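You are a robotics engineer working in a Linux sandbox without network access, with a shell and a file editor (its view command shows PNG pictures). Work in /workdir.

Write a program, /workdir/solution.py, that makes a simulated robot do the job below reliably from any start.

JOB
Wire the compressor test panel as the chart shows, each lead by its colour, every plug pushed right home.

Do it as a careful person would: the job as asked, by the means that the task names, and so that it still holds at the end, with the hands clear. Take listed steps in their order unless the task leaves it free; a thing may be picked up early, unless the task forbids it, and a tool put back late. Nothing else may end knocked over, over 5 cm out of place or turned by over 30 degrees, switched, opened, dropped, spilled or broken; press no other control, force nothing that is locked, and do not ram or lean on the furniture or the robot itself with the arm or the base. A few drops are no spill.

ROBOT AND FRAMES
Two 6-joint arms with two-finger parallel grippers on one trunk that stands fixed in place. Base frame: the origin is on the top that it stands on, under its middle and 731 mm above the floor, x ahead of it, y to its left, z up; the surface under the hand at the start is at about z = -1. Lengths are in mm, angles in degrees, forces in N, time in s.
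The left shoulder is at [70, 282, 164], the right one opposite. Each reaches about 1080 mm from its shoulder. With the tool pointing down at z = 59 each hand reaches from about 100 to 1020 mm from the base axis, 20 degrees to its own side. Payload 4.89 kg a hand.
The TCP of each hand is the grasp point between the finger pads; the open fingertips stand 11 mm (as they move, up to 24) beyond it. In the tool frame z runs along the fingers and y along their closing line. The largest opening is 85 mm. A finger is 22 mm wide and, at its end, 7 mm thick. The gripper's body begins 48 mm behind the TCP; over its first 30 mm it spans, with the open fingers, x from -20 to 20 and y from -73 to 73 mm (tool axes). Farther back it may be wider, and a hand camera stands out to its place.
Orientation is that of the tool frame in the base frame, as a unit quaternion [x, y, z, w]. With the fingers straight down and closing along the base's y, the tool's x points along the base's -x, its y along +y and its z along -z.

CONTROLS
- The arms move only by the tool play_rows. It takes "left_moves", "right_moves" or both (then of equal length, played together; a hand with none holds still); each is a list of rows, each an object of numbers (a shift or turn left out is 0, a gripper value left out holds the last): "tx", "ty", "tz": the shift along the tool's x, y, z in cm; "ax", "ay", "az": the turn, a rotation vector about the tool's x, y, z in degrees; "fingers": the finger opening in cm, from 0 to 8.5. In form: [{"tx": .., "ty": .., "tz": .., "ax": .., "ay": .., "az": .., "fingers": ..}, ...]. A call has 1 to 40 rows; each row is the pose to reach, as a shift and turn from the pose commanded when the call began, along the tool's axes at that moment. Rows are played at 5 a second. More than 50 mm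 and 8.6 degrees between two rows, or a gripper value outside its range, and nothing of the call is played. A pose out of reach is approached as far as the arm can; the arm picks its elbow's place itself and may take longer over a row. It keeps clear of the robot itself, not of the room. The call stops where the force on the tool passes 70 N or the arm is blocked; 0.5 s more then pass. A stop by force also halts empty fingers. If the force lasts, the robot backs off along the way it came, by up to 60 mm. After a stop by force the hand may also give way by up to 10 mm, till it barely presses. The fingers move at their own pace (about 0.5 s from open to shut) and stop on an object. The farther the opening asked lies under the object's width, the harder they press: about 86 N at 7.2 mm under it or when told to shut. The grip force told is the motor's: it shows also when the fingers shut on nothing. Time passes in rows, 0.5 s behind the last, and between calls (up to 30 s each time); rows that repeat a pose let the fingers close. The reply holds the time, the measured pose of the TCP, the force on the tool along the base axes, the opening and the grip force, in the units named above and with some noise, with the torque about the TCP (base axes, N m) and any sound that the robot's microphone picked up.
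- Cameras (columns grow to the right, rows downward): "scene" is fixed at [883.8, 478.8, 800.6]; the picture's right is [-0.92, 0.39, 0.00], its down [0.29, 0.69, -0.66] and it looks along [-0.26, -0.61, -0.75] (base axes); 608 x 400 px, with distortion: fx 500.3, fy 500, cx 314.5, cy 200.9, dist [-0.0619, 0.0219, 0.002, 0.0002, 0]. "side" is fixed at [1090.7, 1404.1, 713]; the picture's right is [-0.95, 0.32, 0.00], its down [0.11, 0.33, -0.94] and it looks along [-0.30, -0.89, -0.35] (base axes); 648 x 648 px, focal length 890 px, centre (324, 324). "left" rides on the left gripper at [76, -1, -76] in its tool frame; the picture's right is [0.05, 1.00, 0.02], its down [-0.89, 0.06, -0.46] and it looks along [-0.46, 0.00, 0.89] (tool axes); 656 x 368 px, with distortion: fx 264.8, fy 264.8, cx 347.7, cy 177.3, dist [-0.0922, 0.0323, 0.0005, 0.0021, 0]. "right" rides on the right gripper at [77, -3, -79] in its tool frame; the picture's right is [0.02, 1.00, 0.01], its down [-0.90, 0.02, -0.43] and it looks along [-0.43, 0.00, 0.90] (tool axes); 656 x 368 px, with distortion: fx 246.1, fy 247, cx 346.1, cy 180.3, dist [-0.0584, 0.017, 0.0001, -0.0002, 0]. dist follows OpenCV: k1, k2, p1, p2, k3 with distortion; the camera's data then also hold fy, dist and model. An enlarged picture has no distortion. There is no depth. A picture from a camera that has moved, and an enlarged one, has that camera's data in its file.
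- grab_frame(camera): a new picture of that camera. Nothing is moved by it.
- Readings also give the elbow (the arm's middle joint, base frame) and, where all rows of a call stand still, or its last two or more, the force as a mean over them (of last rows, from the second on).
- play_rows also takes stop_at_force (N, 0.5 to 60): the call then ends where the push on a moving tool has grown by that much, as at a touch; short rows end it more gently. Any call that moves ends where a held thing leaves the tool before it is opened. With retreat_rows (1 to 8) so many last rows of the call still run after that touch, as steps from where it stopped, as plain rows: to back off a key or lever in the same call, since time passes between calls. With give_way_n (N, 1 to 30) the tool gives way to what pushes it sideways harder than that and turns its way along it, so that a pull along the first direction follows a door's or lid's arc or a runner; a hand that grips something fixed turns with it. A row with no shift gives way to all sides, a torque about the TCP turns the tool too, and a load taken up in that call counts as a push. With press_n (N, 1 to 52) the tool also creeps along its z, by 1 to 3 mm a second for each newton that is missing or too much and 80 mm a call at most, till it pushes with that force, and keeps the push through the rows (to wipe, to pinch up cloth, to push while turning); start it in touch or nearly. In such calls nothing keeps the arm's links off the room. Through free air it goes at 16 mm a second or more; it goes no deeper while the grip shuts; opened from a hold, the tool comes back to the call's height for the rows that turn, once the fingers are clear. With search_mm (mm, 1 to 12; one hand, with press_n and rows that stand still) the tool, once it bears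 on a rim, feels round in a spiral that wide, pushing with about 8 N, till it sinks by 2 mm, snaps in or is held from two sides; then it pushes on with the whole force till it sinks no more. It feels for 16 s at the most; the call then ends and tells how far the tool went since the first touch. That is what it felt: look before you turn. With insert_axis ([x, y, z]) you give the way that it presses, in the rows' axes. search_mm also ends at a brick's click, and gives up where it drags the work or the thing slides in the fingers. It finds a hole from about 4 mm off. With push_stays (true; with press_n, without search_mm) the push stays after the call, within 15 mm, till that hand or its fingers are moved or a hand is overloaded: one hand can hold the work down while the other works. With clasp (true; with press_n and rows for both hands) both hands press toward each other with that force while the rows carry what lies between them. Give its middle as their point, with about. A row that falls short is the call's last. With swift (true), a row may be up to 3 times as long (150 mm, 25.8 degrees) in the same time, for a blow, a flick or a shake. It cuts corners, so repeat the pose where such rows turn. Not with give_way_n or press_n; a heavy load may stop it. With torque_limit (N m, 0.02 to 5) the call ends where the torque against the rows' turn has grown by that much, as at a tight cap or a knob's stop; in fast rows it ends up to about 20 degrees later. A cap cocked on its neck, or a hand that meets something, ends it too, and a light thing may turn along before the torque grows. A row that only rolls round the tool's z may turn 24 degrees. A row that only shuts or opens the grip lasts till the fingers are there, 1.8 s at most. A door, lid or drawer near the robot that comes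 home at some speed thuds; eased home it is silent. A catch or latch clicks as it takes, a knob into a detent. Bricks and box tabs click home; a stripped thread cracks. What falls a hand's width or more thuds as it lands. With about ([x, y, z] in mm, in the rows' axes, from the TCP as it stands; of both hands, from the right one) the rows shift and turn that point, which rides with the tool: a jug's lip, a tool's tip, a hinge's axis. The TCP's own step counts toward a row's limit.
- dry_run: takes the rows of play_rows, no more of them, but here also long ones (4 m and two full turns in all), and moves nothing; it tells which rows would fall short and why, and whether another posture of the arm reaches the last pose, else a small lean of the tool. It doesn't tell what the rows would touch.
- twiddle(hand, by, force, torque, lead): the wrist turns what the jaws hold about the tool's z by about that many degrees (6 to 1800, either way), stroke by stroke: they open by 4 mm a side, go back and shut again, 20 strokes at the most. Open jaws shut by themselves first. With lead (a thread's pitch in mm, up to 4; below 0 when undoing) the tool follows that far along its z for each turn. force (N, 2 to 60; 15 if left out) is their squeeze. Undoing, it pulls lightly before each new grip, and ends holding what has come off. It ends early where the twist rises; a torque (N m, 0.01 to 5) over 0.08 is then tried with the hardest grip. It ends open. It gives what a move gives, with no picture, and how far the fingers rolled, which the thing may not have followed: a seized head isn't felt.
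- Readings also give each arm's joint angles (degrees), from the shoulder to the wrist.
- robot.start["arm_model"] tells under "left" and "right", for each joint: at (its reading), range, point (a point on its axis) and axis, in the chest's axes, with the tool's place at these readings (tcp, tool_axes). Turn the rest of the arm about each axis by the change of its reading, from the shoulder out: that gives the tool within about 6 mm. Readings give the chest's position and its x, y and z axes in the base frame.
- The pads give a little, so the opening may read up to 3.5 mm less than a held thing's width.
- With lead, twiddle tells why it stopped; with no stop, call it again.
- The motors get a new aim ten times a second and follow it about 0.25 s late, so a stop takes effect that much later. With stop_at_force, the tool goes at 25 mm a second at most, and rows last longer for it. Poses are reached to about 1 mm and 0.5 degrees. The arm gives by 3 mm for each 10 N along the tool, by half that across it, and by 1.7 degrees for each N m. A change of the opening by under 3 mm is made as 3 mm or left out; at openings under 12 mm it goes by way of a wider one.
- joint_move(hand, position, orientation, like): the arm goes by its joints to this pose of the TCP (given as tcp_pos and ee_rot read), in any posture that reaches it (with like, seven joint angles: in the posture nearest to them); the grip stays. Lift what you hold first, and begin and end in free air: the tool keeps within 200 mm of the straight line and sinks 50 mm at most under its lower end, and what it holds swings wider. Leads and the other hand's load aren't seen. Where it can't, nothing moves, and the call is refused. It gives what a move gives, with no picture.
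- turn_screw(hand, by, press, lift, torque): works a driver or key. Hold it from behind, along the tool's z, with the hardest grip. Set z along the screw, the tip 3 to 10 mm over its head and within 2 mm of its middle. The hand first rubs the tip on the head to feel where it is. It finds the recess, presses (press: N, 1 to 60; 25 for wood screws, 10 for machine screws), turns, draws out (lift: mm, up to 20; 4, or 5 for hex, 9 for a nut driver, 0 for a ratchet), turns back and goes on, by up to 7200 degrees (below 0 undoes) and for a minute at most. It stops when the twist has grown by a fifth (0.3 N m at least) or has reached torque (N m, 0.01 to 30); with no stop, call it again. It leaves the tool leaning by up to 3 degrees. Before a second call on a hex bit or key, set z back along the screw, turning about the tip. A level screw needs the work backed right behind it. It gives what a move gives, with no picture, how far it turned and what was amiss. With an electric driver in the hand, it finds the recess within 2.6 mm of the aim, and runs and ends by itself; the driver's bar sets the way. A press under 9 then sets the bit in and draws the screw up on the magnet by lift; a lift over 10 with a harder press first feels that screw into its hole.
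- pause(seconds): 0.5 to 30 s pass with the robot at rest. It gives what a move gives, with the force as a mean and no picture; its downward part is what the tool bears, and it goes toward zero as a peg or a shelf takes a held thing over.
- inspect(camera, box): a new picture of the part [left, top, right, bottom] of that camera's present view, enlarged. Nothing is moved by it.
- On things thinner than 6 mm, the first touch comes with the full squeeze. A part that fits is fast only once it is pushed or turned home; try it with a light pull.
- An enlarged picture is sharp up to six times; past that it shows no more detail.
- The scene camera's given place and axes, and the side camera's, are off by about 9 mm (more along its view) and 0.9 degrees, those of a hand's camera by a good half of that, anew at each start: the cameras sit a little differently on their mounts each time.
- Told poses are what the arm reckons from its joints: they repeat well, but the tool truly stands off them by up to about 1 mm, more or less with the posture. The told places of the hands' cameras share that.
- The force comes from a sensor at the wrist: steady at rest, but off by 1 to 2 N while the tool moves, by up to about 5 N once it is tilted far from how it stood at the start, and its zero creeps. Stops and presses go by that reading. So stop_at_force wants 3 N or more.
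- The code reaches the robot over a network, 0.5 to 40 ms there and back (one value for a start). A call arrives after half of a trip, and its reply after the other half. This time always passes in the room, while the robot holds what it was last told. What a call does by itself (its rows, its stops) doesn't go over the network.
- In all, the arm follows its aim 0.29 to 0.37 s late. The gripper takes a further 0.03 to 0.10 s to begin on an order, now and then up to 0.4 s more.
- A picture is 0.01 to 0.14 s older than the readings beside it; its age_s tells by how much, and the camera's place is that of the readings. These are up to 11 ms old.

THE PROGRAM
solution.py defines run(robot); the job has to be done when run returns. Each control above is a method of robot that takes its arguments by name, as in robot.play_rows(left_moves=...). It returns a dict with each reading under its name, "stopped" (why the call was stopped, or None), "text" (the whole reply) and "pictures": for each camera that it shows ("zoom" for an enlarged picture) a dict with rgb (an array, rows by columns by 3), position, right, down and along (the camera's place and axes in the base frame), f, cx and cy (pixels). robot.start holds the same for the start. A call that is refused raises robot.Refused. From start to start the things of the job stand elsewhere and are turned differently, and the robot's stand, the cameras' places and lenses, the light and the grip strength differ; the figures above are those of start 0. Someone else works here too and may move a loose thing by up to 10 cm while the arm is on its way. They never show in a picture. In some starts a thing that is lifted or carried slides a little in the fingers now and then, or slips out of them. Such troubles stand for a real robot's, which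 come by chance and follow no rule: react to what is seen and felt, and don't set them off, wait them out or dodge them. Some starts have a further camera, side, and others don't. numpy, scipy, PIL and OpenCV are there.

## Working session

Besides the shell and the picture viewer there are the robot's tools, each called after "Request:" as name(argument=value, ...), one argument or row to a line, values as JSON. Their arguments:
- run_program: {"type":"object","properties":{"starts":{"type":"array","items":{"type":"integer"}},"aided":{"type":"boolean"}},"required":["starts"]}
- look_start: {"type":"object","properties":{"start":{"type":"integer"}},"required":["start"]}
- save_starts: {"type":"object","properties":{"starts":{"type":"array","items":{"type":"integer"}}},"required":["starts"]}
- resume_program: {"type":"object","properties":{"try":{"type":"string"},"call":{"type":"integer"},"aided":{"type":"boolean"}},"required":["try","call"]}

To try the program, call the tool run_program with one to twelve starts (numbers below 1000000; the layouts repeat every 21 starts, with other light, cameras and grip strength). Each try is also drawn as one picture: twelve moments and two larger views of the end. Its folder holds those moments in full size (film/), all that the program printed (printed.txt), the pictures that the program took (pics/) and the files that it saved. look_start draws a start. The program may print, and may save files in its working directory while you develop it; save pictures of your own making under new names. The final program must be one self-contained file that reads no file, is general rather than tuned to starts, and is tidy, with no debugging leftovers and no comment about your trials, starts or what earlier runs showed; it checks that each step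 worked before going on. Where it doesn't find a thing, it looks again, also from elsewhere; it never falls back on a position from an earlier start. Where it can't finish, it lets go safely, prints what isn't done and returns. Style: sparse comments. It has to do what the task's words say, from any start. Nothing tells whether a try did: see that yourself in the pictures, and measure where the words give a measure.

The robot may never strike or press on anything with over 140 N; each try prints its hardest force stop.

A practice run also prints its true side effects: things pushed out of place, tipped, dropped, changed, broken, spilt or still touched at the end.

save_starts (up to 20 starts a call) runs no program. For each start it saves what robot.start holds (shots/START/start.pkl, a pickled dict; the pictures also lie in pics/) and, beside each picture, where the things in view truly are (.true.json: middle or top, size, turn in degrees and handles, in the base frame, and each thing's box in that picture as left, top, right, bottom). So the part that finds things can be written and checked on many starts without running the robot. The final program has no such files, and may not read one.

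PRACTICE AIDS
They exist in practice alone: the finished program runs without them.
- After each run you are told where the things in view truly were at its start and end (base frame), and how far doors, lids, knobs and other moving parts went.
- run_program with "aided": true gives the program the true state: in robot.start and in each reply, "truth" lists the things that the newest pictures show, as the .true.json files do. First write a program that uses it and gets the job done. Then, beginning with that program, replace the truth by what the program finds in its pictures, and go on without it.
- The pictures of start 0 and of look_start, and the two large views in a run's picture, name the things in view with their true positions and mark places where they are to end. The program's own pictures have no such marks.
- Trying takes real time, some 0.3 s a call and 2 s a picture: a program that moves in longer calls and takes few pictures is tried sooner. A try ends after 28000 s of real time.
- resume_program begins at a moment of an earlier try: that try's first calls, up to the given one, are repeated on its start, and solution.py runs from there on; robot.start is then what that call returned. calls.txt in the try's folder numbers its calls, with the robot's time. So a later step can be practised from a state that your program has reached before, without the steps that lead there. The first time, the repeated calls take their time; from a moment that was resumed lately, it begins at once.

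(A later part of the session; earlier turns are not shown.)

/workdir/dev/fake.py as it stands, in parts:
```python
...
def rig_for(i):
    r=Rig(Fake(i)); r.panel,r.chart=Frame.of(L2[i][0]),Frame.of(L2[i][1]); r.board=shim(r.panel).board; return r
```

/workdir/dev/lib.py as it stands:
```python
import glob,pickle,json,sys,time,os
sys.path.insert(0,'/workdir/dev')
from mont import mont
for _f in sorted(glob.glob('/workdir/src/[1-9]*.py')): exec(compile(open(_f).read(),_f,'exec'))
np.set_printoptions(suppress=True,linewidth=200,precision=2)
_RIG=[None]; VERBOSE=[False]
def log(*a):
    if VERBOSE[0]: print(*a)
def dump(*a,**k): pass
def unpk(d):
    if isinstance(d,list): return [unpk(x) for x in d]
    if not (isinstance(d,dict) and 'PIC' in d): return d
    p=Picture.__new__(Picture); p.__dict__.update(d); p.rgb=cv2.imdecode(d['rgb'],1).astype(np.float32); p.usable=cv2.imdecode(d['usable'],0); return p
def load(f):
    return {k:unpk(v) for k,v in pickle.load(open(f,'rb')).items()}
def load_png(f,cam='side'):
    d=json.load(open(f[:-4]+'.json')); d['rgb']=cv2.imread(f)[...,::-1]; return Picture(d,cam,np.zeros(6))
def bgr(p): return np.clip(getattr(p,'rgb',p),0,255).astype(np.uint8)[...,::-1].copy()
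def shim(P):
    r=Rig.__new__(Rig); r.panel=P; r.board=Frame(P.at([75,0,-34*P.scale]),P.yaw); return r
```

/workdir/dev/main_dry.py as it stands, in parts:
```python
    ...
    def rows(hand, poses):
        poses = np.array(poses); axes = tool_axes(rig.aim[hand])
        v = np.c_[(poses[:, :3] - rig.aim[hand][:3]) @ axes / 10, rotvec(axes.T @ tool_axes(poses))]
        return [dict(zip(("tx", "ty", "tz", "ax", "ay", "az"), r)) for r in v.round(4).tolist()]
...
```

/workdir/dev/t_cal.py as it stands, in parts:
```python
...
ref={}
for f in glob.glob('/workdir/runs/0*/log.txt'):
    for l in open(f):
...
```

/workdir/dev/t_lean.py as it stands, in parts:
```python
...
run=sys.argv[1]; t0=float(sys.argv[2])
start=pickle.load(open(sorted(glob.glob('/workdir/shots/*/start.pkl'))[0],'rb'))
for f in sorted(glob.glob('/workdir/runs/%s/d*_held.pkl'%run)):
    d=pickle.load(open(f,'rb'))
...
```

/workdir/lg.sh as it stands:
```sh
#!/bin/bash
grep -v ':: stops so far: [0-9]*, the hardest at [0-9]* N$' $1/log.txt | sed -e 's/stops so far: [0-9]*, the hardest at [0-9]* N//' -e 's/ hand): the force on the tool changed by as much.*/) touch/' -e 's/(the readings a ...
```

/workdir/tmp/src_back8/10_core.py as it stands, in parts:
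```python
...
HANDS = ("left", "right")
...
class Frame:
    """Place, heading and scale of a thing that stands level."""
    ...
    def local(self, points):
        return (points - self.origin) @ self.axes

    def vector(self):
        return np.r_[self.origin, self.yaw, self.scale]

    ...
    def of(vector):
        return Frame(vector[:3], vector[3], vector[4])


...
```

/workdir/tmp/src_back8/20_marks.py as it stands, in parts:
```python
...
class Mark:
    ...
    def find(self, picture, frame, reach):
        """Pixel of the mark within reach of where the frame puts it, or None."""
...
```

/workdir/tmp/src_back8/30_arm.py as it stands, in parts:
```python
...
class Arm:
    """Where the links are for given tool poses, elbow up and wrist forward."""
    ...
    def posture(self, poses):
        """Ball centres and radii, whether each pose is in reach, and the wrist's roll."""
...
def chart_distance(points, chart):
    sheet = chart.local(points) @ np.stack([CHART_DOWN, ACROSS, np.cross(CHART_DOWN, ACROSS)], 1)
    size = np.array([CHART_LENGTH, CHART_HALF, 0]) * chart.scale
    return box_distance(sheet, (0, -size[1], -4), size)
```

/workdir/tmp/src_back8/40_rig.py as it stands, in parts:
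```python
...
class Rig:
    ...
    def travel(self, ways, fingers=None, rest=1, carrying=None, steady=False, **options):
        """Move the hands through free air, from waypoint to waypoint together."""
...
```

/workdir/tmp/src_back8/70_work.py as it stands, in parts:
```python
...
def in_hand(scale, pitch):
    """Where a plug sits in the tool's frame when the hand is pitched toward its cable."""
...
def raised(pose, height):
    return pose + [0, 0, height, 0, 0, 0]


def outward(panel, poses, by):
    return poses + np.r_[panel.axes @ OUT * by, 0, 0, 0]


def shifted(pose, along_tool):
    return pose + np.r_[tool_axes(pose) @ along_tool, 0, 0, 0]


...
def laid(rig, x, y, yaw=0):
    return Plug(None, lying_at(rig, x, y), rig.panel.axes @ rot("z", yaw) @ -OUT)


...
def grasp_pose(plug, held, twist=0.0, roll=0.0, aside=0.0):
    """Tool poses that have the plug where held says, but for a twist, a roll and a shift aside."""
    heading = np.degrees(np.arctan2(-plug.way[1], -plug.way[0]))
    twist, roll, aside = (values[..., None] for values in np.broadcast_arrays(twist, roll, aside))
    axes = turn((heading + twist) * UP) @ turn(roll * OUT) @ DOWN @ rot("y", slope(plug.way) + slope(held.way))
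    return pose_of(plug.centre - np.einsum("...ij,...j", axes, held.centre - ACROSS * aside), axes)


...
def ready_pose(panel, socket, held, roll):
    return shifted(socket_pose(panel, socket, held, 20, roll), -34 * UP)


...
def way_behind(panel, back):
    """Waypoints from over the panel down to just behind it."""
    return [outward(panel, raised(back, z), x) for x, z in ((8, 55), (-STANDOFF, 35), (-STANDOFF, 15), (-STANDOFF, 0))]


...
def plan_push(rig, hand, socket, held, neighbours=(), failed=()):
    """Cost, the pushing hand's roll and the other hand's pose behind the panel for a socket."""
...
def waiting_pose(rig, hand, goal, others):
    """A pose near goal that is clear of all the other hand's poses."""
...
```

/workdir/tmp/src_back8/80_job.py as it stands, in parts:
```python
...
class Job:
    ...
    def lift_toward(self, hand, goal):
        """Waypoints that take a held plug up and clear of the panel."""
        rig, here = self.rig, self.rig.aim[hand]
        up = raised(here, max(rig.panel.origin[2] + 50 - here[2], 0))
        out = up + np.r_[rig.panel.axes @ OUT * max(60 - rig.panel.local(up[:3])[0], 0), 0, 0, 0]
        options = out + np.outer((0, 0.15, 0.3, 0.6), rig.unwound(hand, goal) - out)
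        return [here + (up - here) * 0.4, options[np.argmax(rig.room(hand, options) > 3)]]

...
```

```bash
cd /workdir/dev && cat > t_lean2.py <<'EOF'
from lib import *
start=pickle.load(open(sorted(glob.glob('/workdir/shots/*/start.pkl'))[0],'rb'))
arms={h:Arm(h,start) for h in HANDS}
for run in sorted(glob.glob('/workdir/runs/03[789]_*')+glob.glob('/workdir/runs/04[1-9]_*')):
    if not os.path.exists(run+'/log.txt'): continue
    leans=[(float(l.split()[0]),l.strip()[-90:]) for l in open(run+'/log.txt') if 'leant' in l]
    for f in sorted(glob.glob(run+'/d*_held.pkl')):
        d=pickle.load(open(f,'rb'))
        panel=Frame.of(d['panel']); chart=Frame.of(d['chart']); hand=d['hand']
        for h in HANDS:
            p=d['aim'][h]
            poses=np.array([p,shifted(p,[3,0,34]),shifted(p,[20,0,34])]) if h==hand else np.array([p,outward(panel,p,-5),outward(panel,raised(p,35),-5)])
            b,r,_,_=arms[h].posture(poses)
            c=chart_distance(b,chart)-r
            i=np.unravel_index(c.argmin(),c.shape)
            hit=[l for t,l in leans if -1<t-d['time']<8 and h in l]
            if c.min()<15 or hit:
                print(run[-12:],d['time'],h,'push' if h==hand else 'back',c.min().round(1),[int(v) for v in i],chart.local(b[i]).round(),r[i[1]].round(),hit[:1])
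    print(run[-12:],[(t,l[l.find('the'):][:60]) for t,l in leans]) if leans else 0
EOF
python t_lean2.py; grep -n "CHART_" ../src/20_marks.py | head
```

```text
/037_start54 234.1 right back 2.3 [0, 6] [ -66. -216.  -19.] 63.0 []
/037_start54 315.3 right back 11.2 [1, 64] [ 137. -109. -165.] 25.0 []
/037_start54 355.2 right back 8.6 [1, 38] [  59. -187.    4.] 44.0 []
/037_start76 257.7 right back 12.1 [0, 51] [ -20. -195.  -31.] 17.0 []
/037_start76 295.7 right back 13.6 [0, 44] [ -30. -218.    4.] 15.0 []
/037_start76 402.1 right back 14.6 [0, 50] [ -21. -218.  -32.] 17.0 []
/037_start76 409.2 right back 12.0 [0, 51] [ -20. -195.  -32.] 17.0 []
/037_start76 [(178.3, 'the right upper arm leant on something, up to 5 N'), (236.2, 'the commanded pose is now the measured one'), (243.2, 'the right forearm leant on something, up to 5 N')]
/037_start78 163.1 right back 12.6 [1, 64] [ 125.  -75. -142.] 25.0 []
/037_start78 249.0 left push 9.7 [0, 60] [-21. 183.  17.] 16.0 []
/037_start78 249.0 right back 10.4 [1, 38] [  55. -135.   13.] 44.0 []
/037_start78 286.1 right back 12.8 [0, 6] [ -78. -215.  -16.] 63.0 []
/037_start78 330.0 right back 12.2 [1, 64] [ 125.  -69. -142.] 25.0 []
/037_start78 417.8 right back 13.3 [0, 46] [ -31. -210.    4.] 15.0 []
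/038_start89 376.5 right push 9.9 [0, 49] [-26.  34. -12.] 15.0 []
/038_start95 239.0 right back 14.8 [0, 49] [ -33. -112.    1.] 15.0 []
/038_start97 186.7 right back 13.7 [0, 50] [ -20. -218.  -31.] 17.0 []
/038_start97 241.1 right back 3.2 [1, 64] [ 117.  -65. -147.] 25.0 []
/038_start97 282.2 right back 11.4 [0, 44] [ -27. -218.    4.] 15.0 []
/038_start97 388.3 right back 11.0 [0, 51] [ -19. -195.  -30.] 17.0 []
/038_start97 [(250.7, 'the right forearm leant on something, up to 6 N'), (252.0, 'the right forearm leant on something, up to 5 N')]
/038_start99 171.1 right back 14.3 [1, 64] [ 128.  -76. -143.] 25.0 []
/038_start99 259.3 left push 7.9 [1, 60] [-19. 181.  16.] 16.0 []
/038_start99 259.3 right back 12.1 [1, 38] [  58. -136.   12.] 44.0 []
/038_start99 299.0 right back 5.9 [1, 38] [  54. -181.    7.] 44.0 []
/038_start99 349.3 right back 14.1 [1, 64] [ 128.  -71. -143.] 25.0 []
/038_start99 389.0 right back 14.2 [1, 64] [ 111.  -57. -114.] 25.0 []
/038_start99 439.6 right back 9.7 [0, 46] [ -28. -210.    4.] 15.0 []
039_start117 227.1 right back 11.6 [1, 38] [  58. -194.   11.] 44.0 []
039_start117 314.6 right back 13.6 [1, 64] [ 138. -108. -163.] 25.0 []
039_start117 352.4 right back 10.8 [1, 38] [  60. -186.    6.] 44.0 []
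039_start117 428.9 right back 14.2 [0, 46] [ -32. -217.    1.] 15.0 []
039_start117 549.7 right back 12.9 [1, 38] [  58. -195.   13.] 44.0 []
039_start117 556.2 right back 12.2 [0, 6] [ -76. -220.  -18.] 63.0 []
/039_start20 394.6 right back 9.5 [0, 54] [ -16. -174.  -33.] 17.0 []
041_start104 358.4 right back 11.2 [0, 54] [ -19. -175.  -31.] 17.0 []
041_start110 568.9 right back 14.2 [1, 38] [ 83.  45. -27.] 44.0 []
041_start113 665.8 right push 13.7 [2, 49] [-25.  51. -22.] 15.0 []
041_start118 234.0 left push 12.1 [0, 55] [ -9. 229.  18.] 16.0 []
041_start118 234.0 right back 3.4 [1, 38] [ 47. -88.  14.] 44.0 []
041_start118 [(176.0, 'the right upper arm leant on something, up to 16 N')]
041_start120 169.0 right back 12.9 [1, 64] [ 126.  -74. -142.] 25.0 []
041_start120 255.1 left push 13.2 [1, 60] [-23. 181.  20.] 16.0 []
041_start120 255.1 right back 12.0 [1, 38] [  57. -135.   14.] 44.0 []
041_start120 320.4 left push 12.8 [1, 60] [-23. 181.  19.] 16.0 []
041_start120 320.4 right back 11.9 [1, 38] [  56. -135.   14.] 44.0 []
041_start120 366.0 right back 10.9 [0, 6] [ -75. -218.  -18.] 63.0 []
041_start120 415.0 right back 9.9 [0, 6] [ -74. -217.  -19.] 63.0 []
041_start120 427.6 right back 9.9 [0, 6] [ -74. -217.  -19.] 63.0 []
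041_start120 524.8 right back 12.1 [0, 46] [ -30. -212.    2.] 15.0 []
042_start125 280.3 right back 12.7 [0, 54] [ -21. -172.  -31.] 17.0 []
042_start125 286.9 right back 8.9 [0, 54] [ -15. -174.  -33.] 17.0 []
042_start131 281.8 right back 14.5 [1, 38] [ 84.  45. -28.] 44.0 []
043_start134 600.7 right push 12.1 [2, 49] [-23.  53. -22.] 15.0 []
043_start138 237.0 right back 10.4 [0, 6] [ -75. -217.  -17.] 63.0 []
043_start138 328.2 right back 14.1 [1, 64] [ 126. -136. -141.] 25.0 []
043_start139 184.4 right back 13.6 [0, 50] [ -21. -218.  -31.] 17.0 []
043_start139 233.9 left push 12.5 [0, 55] [ -9. 228.  20.] 16.0 []
043_start139 233.9 right back 3.7 [1, 38] [ 48. -96.  12.] 44.0 []
043_start139 272.8 right back 10.3 [0, 44] [ -26. -218.    5.] 15.0 []
043_start139 [(375.4, 'the right upper arm leant on something, up to 6 N')]
043_start141 169.4 right back 12.1 [1, 64] [ 126.  -77. -144.] 25.0 []
043_start141 266.7 left push 6.7 [0, 60] [-21. 181.  13.] 16.0 ['268.1 846   :: the left upper arm leant on something, up to 21 N']
043_start141 266.7 right back 8.9 [1, 38] [  55. -137.   10.] 44.0 []
043_start141 326.6 right back 11.4 [0, 6] [ -76. -214.  -19.] 63.0 []
043_start141 374.4 right back 11.4 [0, 6] [ -76. -214.  -19.] 63.0 []
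043_start141 425.9 right back 7.6 [0, 6] [ -72. -212.  -21.] 63.0 []
043_start141 527.4 right back 13.5 [0, 46] [ -32. -211.    2.] 15.0 []
043_start141 [(268.1, 'the left upper arm leant on something, up to 21 N'), (269.8, 'the left upper arm leant on something, up to 11 N'), (271.9, 'N'), (273.5, 'N')]
043_start146 429.6 right back 12.1 [0, 54] [ -20. -173.  -31.] 17.0 []
14:CHART_DOWN = rot("y", -30) @ -UP
15:CHART_HALF, CHART_LENGTH, CHART_PITCH = 210.0, 306.0, 1.182
102:    names = zip(BLOCKS, BLOCK_Y * CHART_PITCH, itertools.repeat(62.2),
104:    terminals = zip(TERMINALS, SOCKET_Y * CHART_PITCH, itertools.repeat(91.7),
107:    return [Mark(-lettering(text), ACROSS * y + CHART_DOWN * v, CHART_DOWN, w, h, 0.8)
111:PANEL_LABELS, CHART_LABELS = panel_labels(), chart_labels()
```

```bash
cd /workdir && ./lg.sh runs/041_start118 200 | awk '$1>=150 && $1<=182'; echo; ./lg.sh runs/043_start139 200 | awk '$1>=350 && $1<=382'; echo; ./lg.sh runs/038_start97 200 | awk '$1>=236 && $1<=256'
```

```text
152.4 loose blu0.92(79,461,-43,10) blu0.91(110,409,-44,1) yel0.87(47,149,-32,3) red0.84(109,-96,-32,22) yel0.83(101,183,-32,-12) whi0.75(60,21,-32,0) bla0.73(88,63,-32,-14) bla0.70(90,116,-32,27) whi0
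152.4 grasp 333 red left 1 None -100.0 [109 -96 -32] 0 plug 39.32 [6 0 0] 23.01
163.9 close [('red', 0.92, 0), ('red', 0.92, 0), ('red', 0.43, 9), ('red', 0.93, 0), ('red', 0.91, 0), ('red', 0.47, 6)]
163.9 grasp 300 red left 1 None -100.0 [110 -96 -32] 0 plug 6.62 [16 0 0] 19.13
169.9 shut 10.06 [-0.8 0.4 0.3]
176.0 :: the right upper arm leant on something, up to 16 N
176.0 chart 13 [ 4.19 -0.68 -0. 0.66 -0. ]

351.4 close [('yellow', 0.92, 0), ('yellow', 0.92, 0), ('yellow', 0.31, 9), ('yellow', 0.92, 0), ('yellow', 0.93, 0), ('yellow', 0.43, 9)]
351.4 grasp 476 yellow left 2 60.0 60.0 [102 183 -31] 0 plug 8.22 [-17 0 0] 19.15
357.5 shut 10.04 [-0.1 -0.6 2.2]
357.5 hoist 150 150 0 False [[0, 0], [0, 0], [0, 0], [0, 0], [0, 0], [0, 0]]
375.4 :: the right upper arm leant on something, up to 6 N
375.4 chart 13 [ 4.7 -0.01 0. 0.54 0. ]

241.1 back [-0.21 -0.28 0.23] [-2.44 -2.4 2.3 ] [-36 -31 -12]
241.1 held 0.89 [-0.33 0. 0.3 ] -0.12 [-6 10 -1]
244.2 push 0 [2.5 0. 0. ] 6.57 [ 6.35 -0.06 -0.91] [10.98 -2.64 -4.6 ] [-5.78 0.33 2.6 ] 92.3
245.3 push 1 [-1.5 -0.79 -2.18] 5.6 [ 5.3 0.15 -0.93] [16.94 -0.22 -1.2 ] [-20.82 -0.23 6. ] 92.2
246.4 push 2 [-5.5 -0.86 -3.34] 3.79 [ 3.52 -0.02 -0.87] [23.01 -1.32 0.3 ] [-25.52 1.23 6.8 ] 91.8
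248.8 :: heard: snap
248.8 push 3 [-9.5 -1.25 -4.05] -0.12 [-0.31 -0.41 -1.12] [23.96 -0. 1.7 ] [-32.68 0.49 8.7 ] 91.3
250.7 :: the right forearm leant on something, up to 6 N
252.0 :: the right forearm leant on something, up to 5 N
252.0 way 1 13 [ 45.61 500. 25.29 500. 11.91]
255.7 loose whi0.94(62,20,-32,0) yel0.93(102,181,-32,-10) blu0.90(81,457,-43,9) blu0.89(100,411,-45,-4) yel0.88(48,148,-32,0) whi0.81(39,10,-32,-30) bla0.75(109,61,-32,-40)
255.7 grasp 216 black left 3 None 70.0 [109 61 -32] 0 plug 10.36 [-47 0 0] 19.13
```

```bash
cd /workdir && sed -n 262,310p src/80_job.py; cat dev/t_flow.py dev/fake.py | head -150
```

```text
        region = plug.at(-15) + 58 * np.array([OUT, -OUT, ACROSS, -ACROSS]) @ rot("z", grasp[3]).T
        standby = np.array([260, -SIDE[hand] * 330, rig.panel.origin[2] + 225, 0, 0, 0])
        self.approach(hand, [aside], [above, grasp], 0, standby, rest=2)
        pictures = [rig.shoot(hand, region)]
        rig.travel({hand: [above]})
        pictures.append(rig.shoot(hand, region))
        dump('hover', views=pictures, plug=plug)  #D
        return [View(picture, plug.centre, self.scale) for picture in pictures]

    def grip(self, hand, grasp):
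        """Shut the fingers on the plug or its cable; returns that in the tool's frame."""
        rig, (*_, plug, thing, pose, opening) = self.rig, grasp
        self.approach(hand, [raised(pose, 70), raised(pose, 45)], [pose], opening, carrying=hand)
        rig.settle(hand)
        stopped = rig.move(hand, *[raised(pose, height) for height in (12, 9, 6, 3, 0)], stride=5, stop_at_force=8)
        short = rig.measured(hand)[2] - pose[2]
        if stopped or short > 1.5: log('  landed', rig.measured(hand) - rig.unwound(hand, pose), rig.force(hand), rig.opening(hand))  #D
        landed = stopped or rig.force(hand)[2] > 3
        # Pads that shut above a plug's middle ride up on it.
        too_high = stopped and short > 2.2 and thing is plug and self.misses[plug.colour] < 4
        if short < (4 if landed else 12) and not too_high:
            rig.move(hand, raised(pose, short + 0.3 if landed else 0), fingers=0, rest=1)
            width = rig.opening(hand) / self.scale
            log('  shut', width, rig.force(hand))  #D
            if abs(width - GIRTH) < 1.1 if thing is plug else 0.2 * CORD < width < 1.6 * CORD:
                here = rig.measured(hand)
                centre, way = np.array([thing.centre - here[:3], thing.way]) @ tool_axes(here) * [1, 0, 1]
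                return Plug(plug.colour, centre, unit(way))
            dump('missed', views=[rig.shoot(c, plug.centre + 45 * np.r_[np.eye(3), -np.eye(3)]) for c in (hand, 'scene')])  #D
            rig.move(hand, raised(rig.measured(hand), 0.5), fingers=opening + 3, rest=1)
        else: dump('blocked', views=[rig.shoot(c, plug.centre + 45 * np.r_[np.eye(3), -np.eye(3)]) for c in (hand, 'scene')])  #D
        rig.move(hand, raised(pose, 60), stride=5, stop_at_force=8)
        raise Failed(f"the fingers did not get hold of the {plug.colour} lead")

    def check_hold(self, hand):
        if not holds(self.rig, hand):
            raise Failed("a lead slipped out of the fingers")

    def lift_toward(self, hand, goal):
        """Waypoints that take a held plug up and clear of the panel."""
        rig, here = self.rig, self.rig.aim[hand]
        up = raised(here, max(rig.panel.origin[2] + 50 - here[2], 0))
        out = up + np.r_[rig.panel.axes @ OUT * max(60 - rig.panel.local(up[:3])[0], 0), 0, 0, 0]
        options = out + np.outer((0, 0.15, 0.3, 0.6), rig.unwound(hand, goal) - out)
        return [here + (up - here) * 0.4, options[np.argmax(rig.room(hand, options) > 3)]]

    def hoist(self, hand, mate, lane, shorter):
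        """Lift the held lead clear of the others and land its free plug in the lane."""
        rig = self.rig
# kinematic rehearsal of the whole job with made-up plugs (no pictures)
from fake import *
import lib
lib.log=lambda *a:print(*a) if a[0]=="  attempts" else 0
W=['black','red','yellow','black','red','blue','yellow','blue','white','white']
class F2(Fake):
    def play_rows(s,**k):
        st=Fake.play_rows(s,**k); st['text']=''; st['stopped']=None
        for h in HANDS:
            for r in k.get(h+'_moves',[]):
                if 'fingers' in r: st[h+'_gripper_width']=max(r['fingers']*10,s.girth*(st[h+'_tcp_pos'][2]<60)); st[h+'_gripper_force']=80*(r['fingers']==0)
        return st
lib.occupied=lambda v,p:np.zeros(p.shape[:2]); lib.View=lambda *a:None
lib.close_plug=lambda v,P,p,k:p; lib.trace_cable=lambda v,p,s:[Plug(p.colour,p.at(-a),p.way) for a in (26,35,44,53,62)]
Rig.shoot=lambda *a:None
def look(s,h,held): held.score=1; return held
Job.look_at_held=look; Job.panel_near=lambda s,h,k:s.rig.panel
def push(s,h,k,*a): s.home.add(k); return True
Job.push=push

cg=Job.choose_grasp
def cg2(s,*a): s.g=cg(s,*a); return s.g
Job.choose_grasp=cg2
pl=Rig.play
def play(s,rows,*a,**k):
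    n=max(len(v) for v in rows.values()); c=s.clearances(np.stack([padded(rows.get(h,[s.aim[h]]),n) for h in HANDS],1))
    if c.min()<0: s.out.append('!%s%s'%([f.name for f in traceback.extract_stack()][2:-1],c.astype(int)))
    return pl(s,rows,*a,**k)
import traceback
Rig.play=play
seed=int(sys.argv[2]) if len(sys.argv)>2 else 0
for k in [int(a) for a in sys.argv[1].split(',')]:
    g=np.random.default_rng(k+100*seed); f=F2(k); r=Rig(f); r.panel,r.chart=Frame.of(L2[k][0]),Frame.of(L2[k][1]); P=r.panel; r.board=Frame(P.at([75,0,-34*P.scale]),P.yaw); f.girth=10*P.scale; t=time.time()
    job=Job(r,W); out=r.out=[]
    def mk(c,x,y,yaw): p=laid(r,x,y,yaw); p.colour,p.score=c,.9; return p
    job.loose=[mk(c,g.uniform(35,110),y*P.scale/1.18+d+g.uniform(-8,8),g.uniform(-40,40)) for c,y in dict(red=-185,blue=-105,white=0,black=93,yellow=177).items() for d in (-20,20)]
    for n in range(20):
        if not job.loose: break
        try:
            ys=[0]+[job.across(p.centre) for p in job.loose]
            take_posts(r,OVERHEAD,{h:np.clip(max(SIDE[h]*y for y in ys)-290,0,150) for h in HANDS})
            if n==0: del out[:]
            job.fetch(job.next_moves()); m=job.g.move
            job.loose=[p for p in job.loose if p.colour!=m.colour]
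            done=m.socket in job.home
            if m.landing is not None: job.loose.append(mk(m.colour,g.uniform(80,110),m.landing+g.uniform(-25,25),g.uniform(-35,35)+(0.25*(job.planner.ys[m.socket]-m.landing) if done else 0)))
            if not done: job.loose.append(mk(m.colour,80,m.place,0))
            out.append('%s/%s%s'%(m.colour[:3],m.hand[0],TERMINALS[m.socket] if done else '>%d'%m.place))
        except Failed as e:
            out.append('[%s %s]'%(e,[x.name for x in traceback.extract_tb(e.__traceback__)][1:-1])); let_go(r)
    print(k,'cpu %d sim %d'%(time.time()-t,f.t),*out,flush=True)
from lib import *
L=pickle.load(open('/workdir/tmp/layouts.pkl','rb'))
class Fake:
    class Refused(Exception): pass
    def __init__(s,i):
        s.start=pickle.load(open(f'/workdir/shots/{i}/start.pkl','rb')); s.st=dict(s.start); s.t=0
    def play_rows(s,**k):
        st=dict(s.st)
        for h in HANDS:
            if h+'_moves' in k:
                r=k[h+'_moves'][-1]; R=Rotation.from_quat(st[h+'_ee_rot']).as_matrix(); n=len(k[h+'_moves'])
                st[h+'_tcp_pos']=st[h+'_tcp_pos']+R@[r['tx'],r['ty'],r['tz']]*10
                st[h+'_ee_rot']=Rotation.from_matrix(R@turn([r['ax'],r['ay'],r['az']])).as_quat()
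        s.t+=n*.2+.7; s.st=st; return st
L2=pickle.load(open('/workdir/tmp/layouts2.pkl','rb'))
def rig_for(i):
    r=Rig(Fake(i)); r.panel,r.chart=Frame.of(L2[i][0]),Frame.of(L2[i][1]); r.board=shim(r.panel).board; return r
```

```bash
cd /workdir/dev && cat > t_lean3.py <<'EOF'
from fake import *
for run,sock,t0 in (('041_start118',1,170),('043_start139',2,358),('043_start139',1,170),('038_start97',1,170),('038_start97',2,358),('037_start76',1,170)):
    fs=sorted(glob.glob('/workdir/runs/%s/d*_hover.pkl'%run))
    ds=[pickle.load(open(f,'rb')) for f in fs]; d=[x for x in ds if x['time']<t0][-1]
    r=rig_for(13); print(run,d['time'],'panel',d['panel']-r.panel.vector(),'chart',d['chart']-r.chart.vector())
    r.panel,r.chart=Frame.of(d['panel']),Frame.of(d['chart'])
    c,roll,back=plan_push(r,'left',sock,in_hand(r.panel.scale,0))
    for p in way_behind(r.panel,back)+[raised(way_behind(r.panel,back)[0],55)]:
        b,rad,_,_=r.arms['right'].posture(p[None]); g=chart_distance(b[0],r.chart)-rad
        o=np.argsort(g)[:3]
        print('  ',p.round(),[(int(i),float(g[i].round(1)),r.chart.local(b[0,i]).round().tolist()) for i in o])
EOF
python t_lean3.py
```

```text
041_start118 163.9 panel [-0.77 -0.2  -0.02  0.07 -0.01] chart [-0.86 -0.72 -0.59 -0.   -0.  ]
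   [ 347. -298.  128.   53.   -1.   -8.] [(50, 18.5, [-28.0, -219.0, -28.0]), (51, 19.5, [-30.0, -194.0, -28.0]), (52, 21.7, [-33.0, -170.0, -28.0])]
   [ 334. -297.  108.   53.   -1.   -8.] [(50, 18.9, [-28.0, -219.0, -28.0]), (51, 20.0, [-31.0, -194.0, -28.0]), (52, 22.3, [-34.0, -170.0, -28.0])]
   [ 334. -297.   88.   53.   -1.   -8.] [(50, 16.3, [-25.0, -218.0, -30.0]), (51, 17.4, [-27.0, -194.0, -30.0]), (52, 19.7, [-30.0, -169.0, -30.0])]
   [ 334. -297.   73.   53.   -1.   -8.] [(50, 14.1, [-21.0, -218.0, -31.0]), (51, 15.2, [-24.0, -193.0, -31.0]), (52, 17.5, [-27.0, -169.0, -31.0])]
   [ 347. -298.  183.   53.   -1.   -8.] [(50, 22.8, [-33.0, -219.0, -27.0]), (2, 23.2, [-49.0, -204.0, -97.0]), (51, 23.7, [-36.0, -195.0, -27.0])]
043_start139 351.4 panel [ 0.4  -0.66 -0.92  0.43 -0.  ] chart [-0.42 -0.21 -1.03  0.18 -0.  ]
   [ 353. -261.  126.   54.    9.   -9.] [(50, 17.5, [-26.0, -219.0, -28.0]), (51, 17.8, [-29.0, -195.0, -28.0]), (52, 19.7, [-31.0, -170.0, -28.0])]
   [ 340. -259.  106.   54.    9.   -9.] [(50, 17.8, [-27.0, -219.0, -28.0]), (51, 18.2, [-29.0, -195.0, -28.0]), (52, 20.0, [-31.0, -170.0, -28.0])]
   [ 340. -259.   86.   54.    9.   -9.] [(50, 15.0, [-23.0, -219.0, -30.0]), (51, 15.4, [-25.0, -194.0, -30.0]), (52, 17.3, [-27.0, -170.0, -30.0])]
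   [ 340. -259.   71.   54.    9.   -9.] [(50, 12.8, [-19.0, -219.0, -31.0]), (51, 13.2, [-22.0, -194.0, -31.0]), (52, 15.1, [-24.0, -170.0, -31.0])]
   [ 353. -261.  181.   54.    9.   -9.] [(50, 22.0, [-33.0, -220.0, -27.0]), (51, 22.4, [-35.0, -195.0, -27.0]), (2, 22.4, [-49.0, -205.0, -97.0])]
043_start139 169.7 panel [-0.11 -0.18 -0.89  0.12 -0.  ] chart [-0.42 -0.21 -1.03  0.18 -0.  ]
   [ 348. -299.  127.   53.   -1.   -8.] [(50, 19.0, [-28.0, -219.0, -28.0]), (51, 19.8, [-31.0, -195.0, -28.0]), (52, 21.9, [-33.0, -170.0, -28.0])]
   [ 335. -297.  107.   53.   -1.   -8.] [(50, 19.4, [-29.0, -219.0, -28.0]), (51, 20.3, [-32.0, -195.0, -28.0]), (52, 22.5, [-34.0, -170.0, -28.0])]
   [ 335. -297.   87.   53.   -1.   -8.] [(50, 16.8, [-25.0, -219.0, -29.0]), (51, 17.7, [-28.0, -194.0, -29.0]), (52, 19.9, [-30.0, -170.0, -29.0])]
   [ 335. -297.   72.   53.   -1.   -8.] [(50, 14.6, [-22.0, -218.0, -30.0]), (51, 15.5, [-25.0, -194.0, -30.0]), (52, 17.7, [-27.0, -170.0, -30.0])]
   [ 348. -299.  182.   53.   -1.   -8.] [(50, 23.3, [-34.0, -220.0, -27.0]), (2, 23.8, [-50.0, -205.0, -97.0]), (51, 24.1, [-37.0, -195.0, -27.0])]
038_start97 118.3 panel [-0.42 -0.06  0.04 -0.04 -0.01] chart [-0.04 -0.08 -0.92 -0.14 -0.01]
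   [ 347. -298.  128.   53.   -1.   -8.] [(50, 19.0, [-28.0, -219.0, -28.0]), (51, 19.6, [-31.0, -195.0, -28.0]), (52, 21.9, [-33.0, -171.0, -28.0])]
   [ 334. -297.  108.   53.   -1.   -8.] [(50, 19.4, [-29.0, -219.0, -28.0]), (51, 20.2, [-31.0, -195.0, -28.0]), (52, 22.6, [-34.0, -171.0, -28.0])]
   [ 334. -297.   88.   53.   -1.   -8.] [(50, 16.8, [-25.0, -219.0, -29.0]), (51, 17.6, [-28.0, -195.0, -29.0]), (52, 20.0, [-30.0, -170.0, -29.0])]
   [ 334. -297.   73.   53.   -1.   -8.] [(50, 14.6, [-22.0, -219.0, -30.0]), (51, 15.4, [-24.0, -194.0, -30.0]), (52, 17.8, [-27.0, -170.0, -30.0])]
   [ 347. -298.  183.   53.   -1.   -8.] [(50, 23.2, [-34.0, -220.0, -27.0]), (2, 23.4, [-50.0, -205.0, -97.0]), (51, 23.9, [-36.0, -196.0, -27.0])]
038_start97 307.6 panel [-2.75  2.23  0.11 -0.24 -0.01] chart [-0.04 -0.08 -0.92 -0.14 -0.01]
   [ 349. -257.  127.   53.    9.   -9.] [(50, 18.8, [-28.0, -219.0, -28.0]), (51, 19.4, [-30.0, -195.0, -28.0]), (52, 21.7, [-33.0, -171.0, -28.0])]
   [ 336. -255.  107.   53.    9.   -9.] [(50, 19.2, [-28.0, -219.0, -28.0]), (51, 19.9, [-31.0, -195.0, -28.0]), (52, 22.3, [-34.0, -171.0, -28.0])]
   [ 336. -255.   87.   53.    9.   -9.] [(50, 16.4, [-24.0, -219.0, -29.0]), (51, 17.2, [-27.0, -195.0, -29.0]), (52, 19.6, [-30.0, -170.0, -29.0])]
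   [ 336. -255.   72.   53.    9.   -9.] [(50, 14.1, [-21.0, -219.0, -31.0]), (51, 14.9, [-24.0, -194.0, -31.0]), (52, 17.3, [-26.0, -170.0, -31.0])]
   [ 349. -257.  182.   53.    9.   -9.] [(2, 23.3, [-50.0, -205.0, -97.0]), (50, 23.3, [-34.0, -220.0, -27.0]), (51, 24.0, [-37.0, -196.0, -27.0])]
037_start76 165.9 panel [-1.17 -1.09  0.56  0.02 -0.  ] chart [ 1.18 -1.    0.55  0.48 -0.  ]
   [ 346. -300.  128.   53.   -1.   -8.] [(50, 22.1, [-32.0, -218.0, -29.0]), (51, 23.0, [-34.0, -194.0, -29.0]), (52, 24.9, [-36.0, -170.0, -29.0])]
   [ 333. -298.  108.   53.   -1.   -8.] [(50, 22.5, [-32.0, -218.0, -29.0]), (51, 23.5, [-34.0, -194.0, -29.0]), (52, 25.5, [-37.0, -170.0, -29.0])]
   [ 333. -298.   88.   53.   -1.   -8.] [(50, 19.9, [-28.0, -218.0, -31.0]), (51, 20.9, [-31.0, -194.0, -31.0]), (52, 22.9, [-33.0, -169.0, -31.0])]
   [ 333. -298.   73.   53.   -1.   -8.] [(50, 17.7, [-25.0, -218.0, -32.0]), (51, 18.7, [-28.0, -193.0, -32.0]), (52, 20.7, [-30.0, -169.0, -32.0])]
   [ 346. -300.  183.   53.   -1.   -8.] [(50, 26.3, [-37.0, -219.0, -28.0]), (2, 26.5, [-52.0, -204.0, -98.0]), (51, 27.2, [-39.0, -195.0, -28.0])]
```

```bash
cd /workdir/dev && cat > t_lean4.py <<'EOF'
from fake import *
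for run,sock,t0,at in (('041_start118',1,170,(110,-96)),('043_start139',1,170,(110,-96)),('037_start76',1,170,(110,-96))):
    fs=sorted(glob.glob('/workdir/runs/%s/d*_hover.pkl'%run))
    ds=[pickle.load(open(f,'rb')) for f in fs]; d=[x for x in ds if x['time']<t0][-1]
    r=rig_for(13); r.panel,r.chart=Frame.of(d['panel']),Frame.of(d['chart']); r.aim=dict(d['aim']); print(run,d['time'],d['aim'])
    held=in_hand(r.panel.scale,0)
    r.aim['left']=grasp_pose(laid(r,*at,16),held)
    c,roll,back=plan_push(r,'left',sock,held)
    job=Job.__new__(Job); job.rig=r
    ready=ready_pose(r.panel,sock,held,roll); way=job.lift_toward('left',ready)+[ready]
    over,*down=way_behind(r.panel,back); wait=waiting_pose(r,'right',raised(over,55),way)
    def play(rows,*a,**k):
        for p in rows['right']:
            b,rad,_,_=r.arms['right'].posture(p[None]); g=chart_distance(b[0],r.chart)-rad
            o=np.argsort(g)[:2]
            print('  ',p.round(),[(int(i),float(g[i].round(1)),r.chart.local(b[0,i]).round().tolist()) for i in o], r.chart.local(b[0,4]).round(), r.chart.local(b[0,17]).round())
    r.play=play
    r.travel({'left':way,'right':[wait]*2+[over]})
EOF
python t_lean4.py; ls ../runs/041_start118/film; grep -E " 17[0-9]\.[0-9] s" ../runs/041_start118/calls.txt
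```

```text
041_start118 163.9 {'left': array([ 573.88, -252.09,  118.32,    6.42,    0.  ,    0.  ]), 'right': array([ 260.  , -240.  ,  270.84,    0.  ,    0.  ,    0.  ])}
   [ 268. -240.  261.    7.   -0.   -1.] [(1, 42.1, [-56.0, -260.0, -97.0]), (2, 44.9, [-74.0, -210.0, -97.0])] [ -86. -180.  -97.] [-326. -267.  243.]
   [ 275. -240.  251.   13.   -0.   -2.] [(1, 42.1, [-56.0, -260.0, -97.0]), (2, 44.8, [-74.0, -210.0, -97.0])] [ -85. -180.  -97.] [-322. -266.  245.]
   [ 282. -240.  241.   20.   -0.   -3.] [(1, 42.0, [-56.0, -260.0, -97.0]), (2, 44.8, [-74.0, -210.0, -97.0])] [ -85. -180.  -97.] [-318. -264.  248.]
   [ 290. -240.  231.   27.   -0.   -4.] [(1, 42.0, [-56.0, -260.0, -97.0]), (50, 44.7, [-59.0, -222.0, -26.0])] [ -85. -179.  -97.] [-314. -262.  252.]
   [ 298. -240.  221.   33.   -1.   -5.] [(1, 41.9, [-56.0, -260.0, -97.0]), (50, 43.7, [-58.0, -222.0, -27.0])] [ -85. -179.  -97.] [-308. -260.  256.]
   [ 305. -240.  211.   40.   -1.   -6.] [(1, 41.9, [-56.0, -260.0, -97.0]), (50, 42.5, [-56.0, -221.0, -27.0])] [ -85. -179.  -97.] [-302. -258.  260.]
   [ 312. -240.  201.   47.   -1.   -7.] [(50, 41.3, [-55.0, -221.0, -27.0]), (1, 41.9, [-56.0, -260.0, -97.0])] [ -85. -179.  -97.] [-295. -255.  264.]
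   [ 320. -240.  191.   53.   -1.   -8.] [(50, 40.0, [-53.0, -220.0, -27.0]), (1, 41.8, [-56.0, -260.0, -97.0])] [ -85. -179.  -97.] [-288. -252.  269.]
   [ 320. -240.  191.   53.   -1.   -8.] [(50, 40.0, [-53.0, -220.0, -27.0]), (1, 41.8, [-56.0, -260.0, -97.0])] [ -85. -179.  -97.] [-288. -252.  269.]
   [ 325. -250.  180.   53.   -1.   -8.] [(50, 36.6, [-50.0, -220.0, -27.0]), (1, 40.0, [-54.0, -259.0, -97.0])] [ -80. -178.  -97.] [-284. -242.  270.]
   [ 329. -259.  170.   53.   -1.   -8.] [(50, 33.2, [-46.0, -219.0, -27.0]), (2, 37.4, [-66.0, -208.0, -97.0])] [ -74. -176.  -97.] [-280. -231.  271.]
   [ 334. -269.  159.   53.   -1.   -8.] [(50, 29.7, [-41.0, -219.0, -28.0]), (51, 33.4, [-47.0, -195.0, -28.0])] [ -69. -175.  -97.] [-273. -221.  273.]
   [ 338. -279.  149.   53.   -1.   -8.] [(50, 26.0, [-37.0, -219.0, -28.0]), (51, 28.9, [-42.0, -194.0, -28.0])] [ -63. -174.  -97.] [-266. -211.  275.]
   [ 343. -289.  138.   53.   -1.   -8.] [(50, 22.3, [-32.0, -218.0, -28.0]), (51, 24.2, [-36.0, -194.0, -28.0])] [ -58. -173.  -97.] [-256. -201.  278.]
   [ 347. -298.  128.   53.   -1.   -8.] [(50, 18.5, [-28.0, -219.0, -28.0]), (51, 19.5, [-30.0, -194.0, -28.0])] [ -53. -172.  -97.] [-245. -192.  282.]
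   [ 347. -298.  128.   53.   -1.   -8.] [(50, 18.5, [-28.0, -219.0, -28.0]), (51, 19.5, [-30.0, -194.0, -28.0])] [ -53. -172.  -97.] [-245. -192.  282.]
043_start139 169.7 {'left': array([ 575.78, -253.3 ,  117.58,    6.09,    0.  ,    0.  ]), 'right': array([ 260.  , -240.  ,  269.97,    0.  ,    0.  ,    0.  ])}
   [ 268. -240.  260.    7.   -0.   -1.] [(1, 43.0, [-58.0, -260.0, -97.0]), (2, 45.6, [-75.0, -211.0, -97.0])] [ -87. -180.  -97.] [-327. -267.  243.]
   [ 275. -240.  250.   13.   -0.   -2.] [(1, 43.0, [-57.0, -260.0, -97.0]), (2, 45.5, [-75.0, -211.0, -97.0])] [ -86. -180.  -97.] [-323. -265.  246.]
   [ 282. -240.  240.   20.   -0.   -3.] [(1, 42.9, [-57.0, -260.0, -97.0]), (2, 45.5, [-75.0, -211.0, -97.0])] [ -86. -180.  -97.] [-319. -264.  249.]
   [ 290. -240.  230.   27.   -0.   -4.] [(1, 42.9, [-57.0, -260.0, -97.0]), (2, 45.4, [-75.0, -211.0, -97.0])] [ -86. -180.  -97.] [-315. -262.  252.]
   [ 298. -240.  220.   33.   -1.   -5.] [(1, 42.9, [-57.0, -260.0, -97.0]), (50, 44.5, [-59.0, -222.0, -26.0])] [ -86. -180.  -97.] [-309. -259.  256.]
   [ 305. -240.  210.   40.   -1.   -6.] [(1, 42.8, [-57.0, -260.0, -97.0]), (50, 43.3, [-57.0, -222.0, -26.0])] [ -86. -180.  -97.] [-303. -257.  260.]
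   [ 312. -240.  200.   47.   -1.   -7.] [(50, 42.1, [-56.0, -221.0, -27.0]), (1, 42.8, [-57.0, -260.0, -97.0])] [ -86. -180.  -97.] [-296. -254.  265.]
   [ 320. -240.  190.   53.   -1.   -8.] [(50, 40.8, [-54.0, -220.0, -27.0]), (1, 42.7, [-57.0, -260.0, -97.0])] [ -86. -180.  -97.] [-288. -251.  270.]
   [ 320. -240.  190.   53.   -1.   -8.] [(50, 40.8, [-54.0, -220.0, -27.0]), (1, 42.7, [-57.0, -260.0, -97.0])] [ -86. -180.  -97.] [-288. -251.  270.]
   [ 325. -250.  179.   53.   -1.   -8.] [(50, 37.3, [-51.0, -220.0, -27.0]), (1, 40.9, [-55.0, -259.0, -97.0])] [ -80. -178.  -97.] [-285. -241.  271.]
   [ 329. -260.  169.   53.   -1.   -8.] [(50, 33.8, [-46.0, -219.0, -27.0]), (2, 38.0, [-67.0, -208.0, -97.0])] [ -75. -176.  -97.] [-280. -231.  272.]
   [ 334. -269.  158.   53.   -1.   -8.] [(50, 30.3, [-42.0, -219.0, -27.0]), (51, 33.8, [-48.0, -195.0, -27.0])] [ -70. -175.  -97.] [-274. -220.  273.]
   [ 339. -279.  148.   53.   -1.   -8.] [(50, 26.6, [-38.0, -219.0, -27.0]), (51, 29.3, [-42.0, -195.0, -27.0])] [ -64. -174.  -97.] [-266. -210.  276.]
   [ 343. -289.  137.   53.   -1.   -8.] [(50, 22.8, [-33.0, -219.0, -28.0]), (51, 24.6, [-37.0, -195.0, -28.0])] [ -59. -173.  -97.] [-256. -201.  279.]
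   [ 348. -299.  127.   53.   -1.   -8.] [(50, 19.0, [-28.0, -219.0, -28.0]), (51, 19.8, [-31.0, -195.0, -28.0])] [ -53. -172.  -97.] [-244. -192.  283.]
   [ 348. -299.  127.   53.   -1.   -8.] [(50, 19.0, [-28.0, -219.0, -28.0]), (51, 19.8, [-31.0, -195.0, -28.0])] [ -53. -172.  -97.] [-244. -192.  283.]
037_start76 165.9 {'left': array([ 570.8 , -260.4 ,  117.9 ,    7.68,   -0.13,    0.22]), 'right': array([ 260.  , -285.  ,  271.42,   -0.  ,    0.  ,    0.  ])}
   [ 268. -285.  261.    7.   -0.   -1.] [(2, 30.8, [-57.0, -205.0, -98.0]), (1, 36.3, [-50.0, -257.0, -98.0])] [ -62. -172.  -98.] [-346. -212.  215.]
   [ 275. -285.  251.   13.   -0.   -2.] [(2, 31.0, [-58.0, -205.0, -98.0]), (1, 36.4, [-50.0, -257.0, -98.0])] [ -62. -172.  -98.] [-343. -212.  218.]
   [ 282. -285.  241.   20.   -0.   -3.] [(2, 31.2, [-58.0, -205.0, -98.0]), (1, 36.5, [-50.0, -257.0, -98.0])] [ -63. -172.  -98.] [-340. -212.  221.]
   [ 290. -285.  231.   27.   -0.   -4.] [(2, 31.4, [-58.0, -205.0, -98.0]), (1, 36.6, [-51.0, -257.0, -98.0])] [ -63. -172.  -98.] [-336. -212.  225.]
   [ 298. -285.  221.   33.   -1.   -5.] [(2, 31.6, [-58.0, -205.0, -98.0]), (1, 36.7, [-51.0, -257.0, -98.0])] [ -63. -172.  -98.] [-331. -212.  229.]
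   [ 305. -285.  211.   40.   -1.   -6.] [(2, 31.8, [-59.0, -205.0, -98.0]), (1, 36.8, [-51.0, -257.0, -98.0])] [ -63. -172.  -98.] [-326. -212.  234.]
   [ 312. -285.  201.   47.   -1.   -7.] [(2, 31.9, [-59.0, -205.0, -98.0]), (50, 36.1, [-49.0, -220.0, -27.0])] [ -64. -172.  -98.] [-320. -211.  239.]
   [ 320. -285.  191.   53.   -1.   -8.] [(2, 32.1, [-59.0, -205.0, -98.0]), (50, 35.0, [-48.0, -220.0, -27.0])] [ -64. -172.  -98.] [-312. -211.  245.]
   [ 320. -285.  191.   53.   -1.   -8.] [(2, 32.1, [-59.0, -205.0, -98.0]), (50, 35.0, [-48.0, -220.0, -27.0])] [ -64. -172.  -98.] [-312. -211.  245.]
   [ 324. -287.  181.   53.   -1.   -8.] [(2, 31.1, [-58.0, -205.0, -98.0]), (50, 33.0, [-45.0, -219.0, -27.0])] [ -62. -172.  -98.] [-304. -207.  249.]
   [ 329. -290.  170.   53.   -1.   -8.] [(2, 30.1, [-57.0, -204.0, -98.0]), (50, 31.0, [-43.0, -219.0, -28.0])] [ -61. -172.  -98.] [-296. -203.  255.]
   [ 333. -292.  160.   53.   -1.   -8.] [(50, 28.8, [-40.0, -219.0, -28.0]), (2, 29.2, [-56.0, -204.0, -98.0])] [ -59. -172.  -98.] [-286. -199.  260.]
   [ 338. -295.  149.   53.   -1.   -8.] [(50, 26.6, [-38.0, -219.0, -28.0]), (51, 28.0, [-40.0, -194.0, -28.0])] [ -58. -172.  -98.] [-275. -196.  266.]
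   [ 342. -297.  139.   53.   -1.   -8.] [(50, 24.4, [-35.0, -219.0, -29.0]), (51, 25.5, [-37.0, -194.0, -29.0])] [ -57. -172.  -98.] [-263. -192.  273.]
   [ 346. -300.  128.   53.   -1.   -8.] [(50, 22.1, [-32.0, -218.0, -29.0]), (51, 23.0, [-34.0, -194.0, -29.0])] [ -55. -171.  -98.] [-251. -189.  279.]
   [ 346. -300.  128.   53.   -1.   -8.] [(50, 22.1, [-32.0, -218.0, -29.0]), (51, 23.0, [-34.0, -194.0, -29.0])] [ -55. -171.  -98.] [-251. -189.  279.]
00_0s.png
01_49s.png
02_85s.png
03_120s.png
04_142s.png
05_186s.png
06_231s.png
07_293s.png
08_354s.png
09_417s.png
10_522s.png
11_603s.png
83 176.0 s play_rows
84 176.1 s inspect
```

```bash
cd /workdir && ls shots | tr '\n' ' '; ls shots/13 shots/13/pics; python - <<'EOF'
import json,glob
for f in sorted(glob.glob('/workdir/shots/13/pics/*.true.json'))[:1]:
    d=json.load(open(f))
    for t in (d if isinstance(d,list) else d.get('things',d)):
        s=json.dumps(t)
        if 'plug' not in s[:60]: print(s[:400])
EOF
ls shots/*/pics/*side.png | tr '\n' ' '
```

```text
0 1 10 11 12 13 14 15 16 17 18 19 2 21 22 23 24 25 26 27 28 29 3 30 31 32 33 34 35 36 37 38 39 4 40 5 6 7 8 9 shots/13:
pics
start.pkl

shots/13/pics:
000_left.json
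000_left.png
000_left.true.json
000_right.json
000_right.png
000_right.true.json
000_scene.json
000_scene.png
000_scene.true.json
000_side.json
000_side.png
000_side.true.json
{"name": "black test lead", "centre": [611.0, -90.0, 10.0], "corners": [[666.0, -85.0, 9.0], [544.0, -36.0, 13.0], [534.0, -103.0, 13.0], [655.0, -131.0, 9.0]], "top_z": 13.0, "box": [70, 257, 124, 310]}
{"name": "red test lead", "centre": [546.0, -347.0, 10.0], "corners": [[603.0, -368.0, 9.0], [604.0, -330.0, 9.0], [480.0, -324.0, 13.0], [461.0, -347.0, 13.0]], "top_z": 13.0, "box": [-14, 257, -11, 267]}
{"name": "yellow test lead", "centre": [598.0, -29.0, 11.0], "corners": [[656.0, -38.0, 10.0], [561.0, 15.0, 13.0], [503.0, -6.0, 13.0], [643.0, -74.0, 13.0]], "top_z": 14.0, "box": [116, 249, 149, 295]}
{"name": "blue test lead", "centre": [563.0, -247.0, 10.0], "corners": [[622.0, -270.0, 9.0], [621.0, -231.0, 9.0], [491.0, -230.0, 13.0], [482.0, -254.0, 13.0]], "top_z": 13.0, "box": [-16, 221, 35, 284]}
{"name": "white test lead", "centre": [557.0, -175.0, 10.0], "corners": [[619.0, -179.0, 9.0], [502.0, -137.0, 13.0], [473.0, -154.0, 13.0], [594.0, -216.0, 9.0]], "top_z": 13.0, "box": [22, 227, 64, 287]}
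{"name": "compressor test panel", "centre": [385.0, -146.0, 40.0], "size": [407.0, 80.0, 66.0], "yaw": 83.0, "tilt": 0, "foot_top_z": [7.0, 74.0], "box": [-15, 121, 151, 247]}
shots/0/pics/000_side.png shots/1/pics/000_side.png shots/10/pics/000_side.png shots/11/pics/000_side.png shots/12/pics/000_side.png shots/13/pics/000_side.png shots/14/pics/000_side.png shots/15/pics/000_side.png shots/16/pics/000_side.png shots/17/pics/000_side.png shots/18/pics/000_side.png shots/19/pics/000_side.png shots/2/pics/000_side.png shots/21/pics/000_side.png shots/22/pics/000_side.png shots/23/pics/000_side.png shots/24/pics/000_side.png shots/25/pics/000_side.png shots/26/pics/000_side.png shots/27/pics/000_side.png shots/28/pics/000_side.png shots/29/pics/000_side.png shots/3/pics/000_side.png shots/30/pics/000_side.png shots/31/pics/000_side.png shots/32/pics/000_side.png shots/33/pics/000_side.png shots/34/pics/000_side.png shots/35/pics/000_side.png shots/36/pics/000_side.png shots/37/pics/000_side.png shots/38/pics/000_side.png shots/39/pics/000_side.png shots/4/pics/000_side.png shots/40/pics/000_side.png shots/5/pics/000_side.png shots/6/pics/000_side.png shots/7/pics/000_side.png shots/8/pics/000_side.png shots/9/pics/000_side.png 
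```

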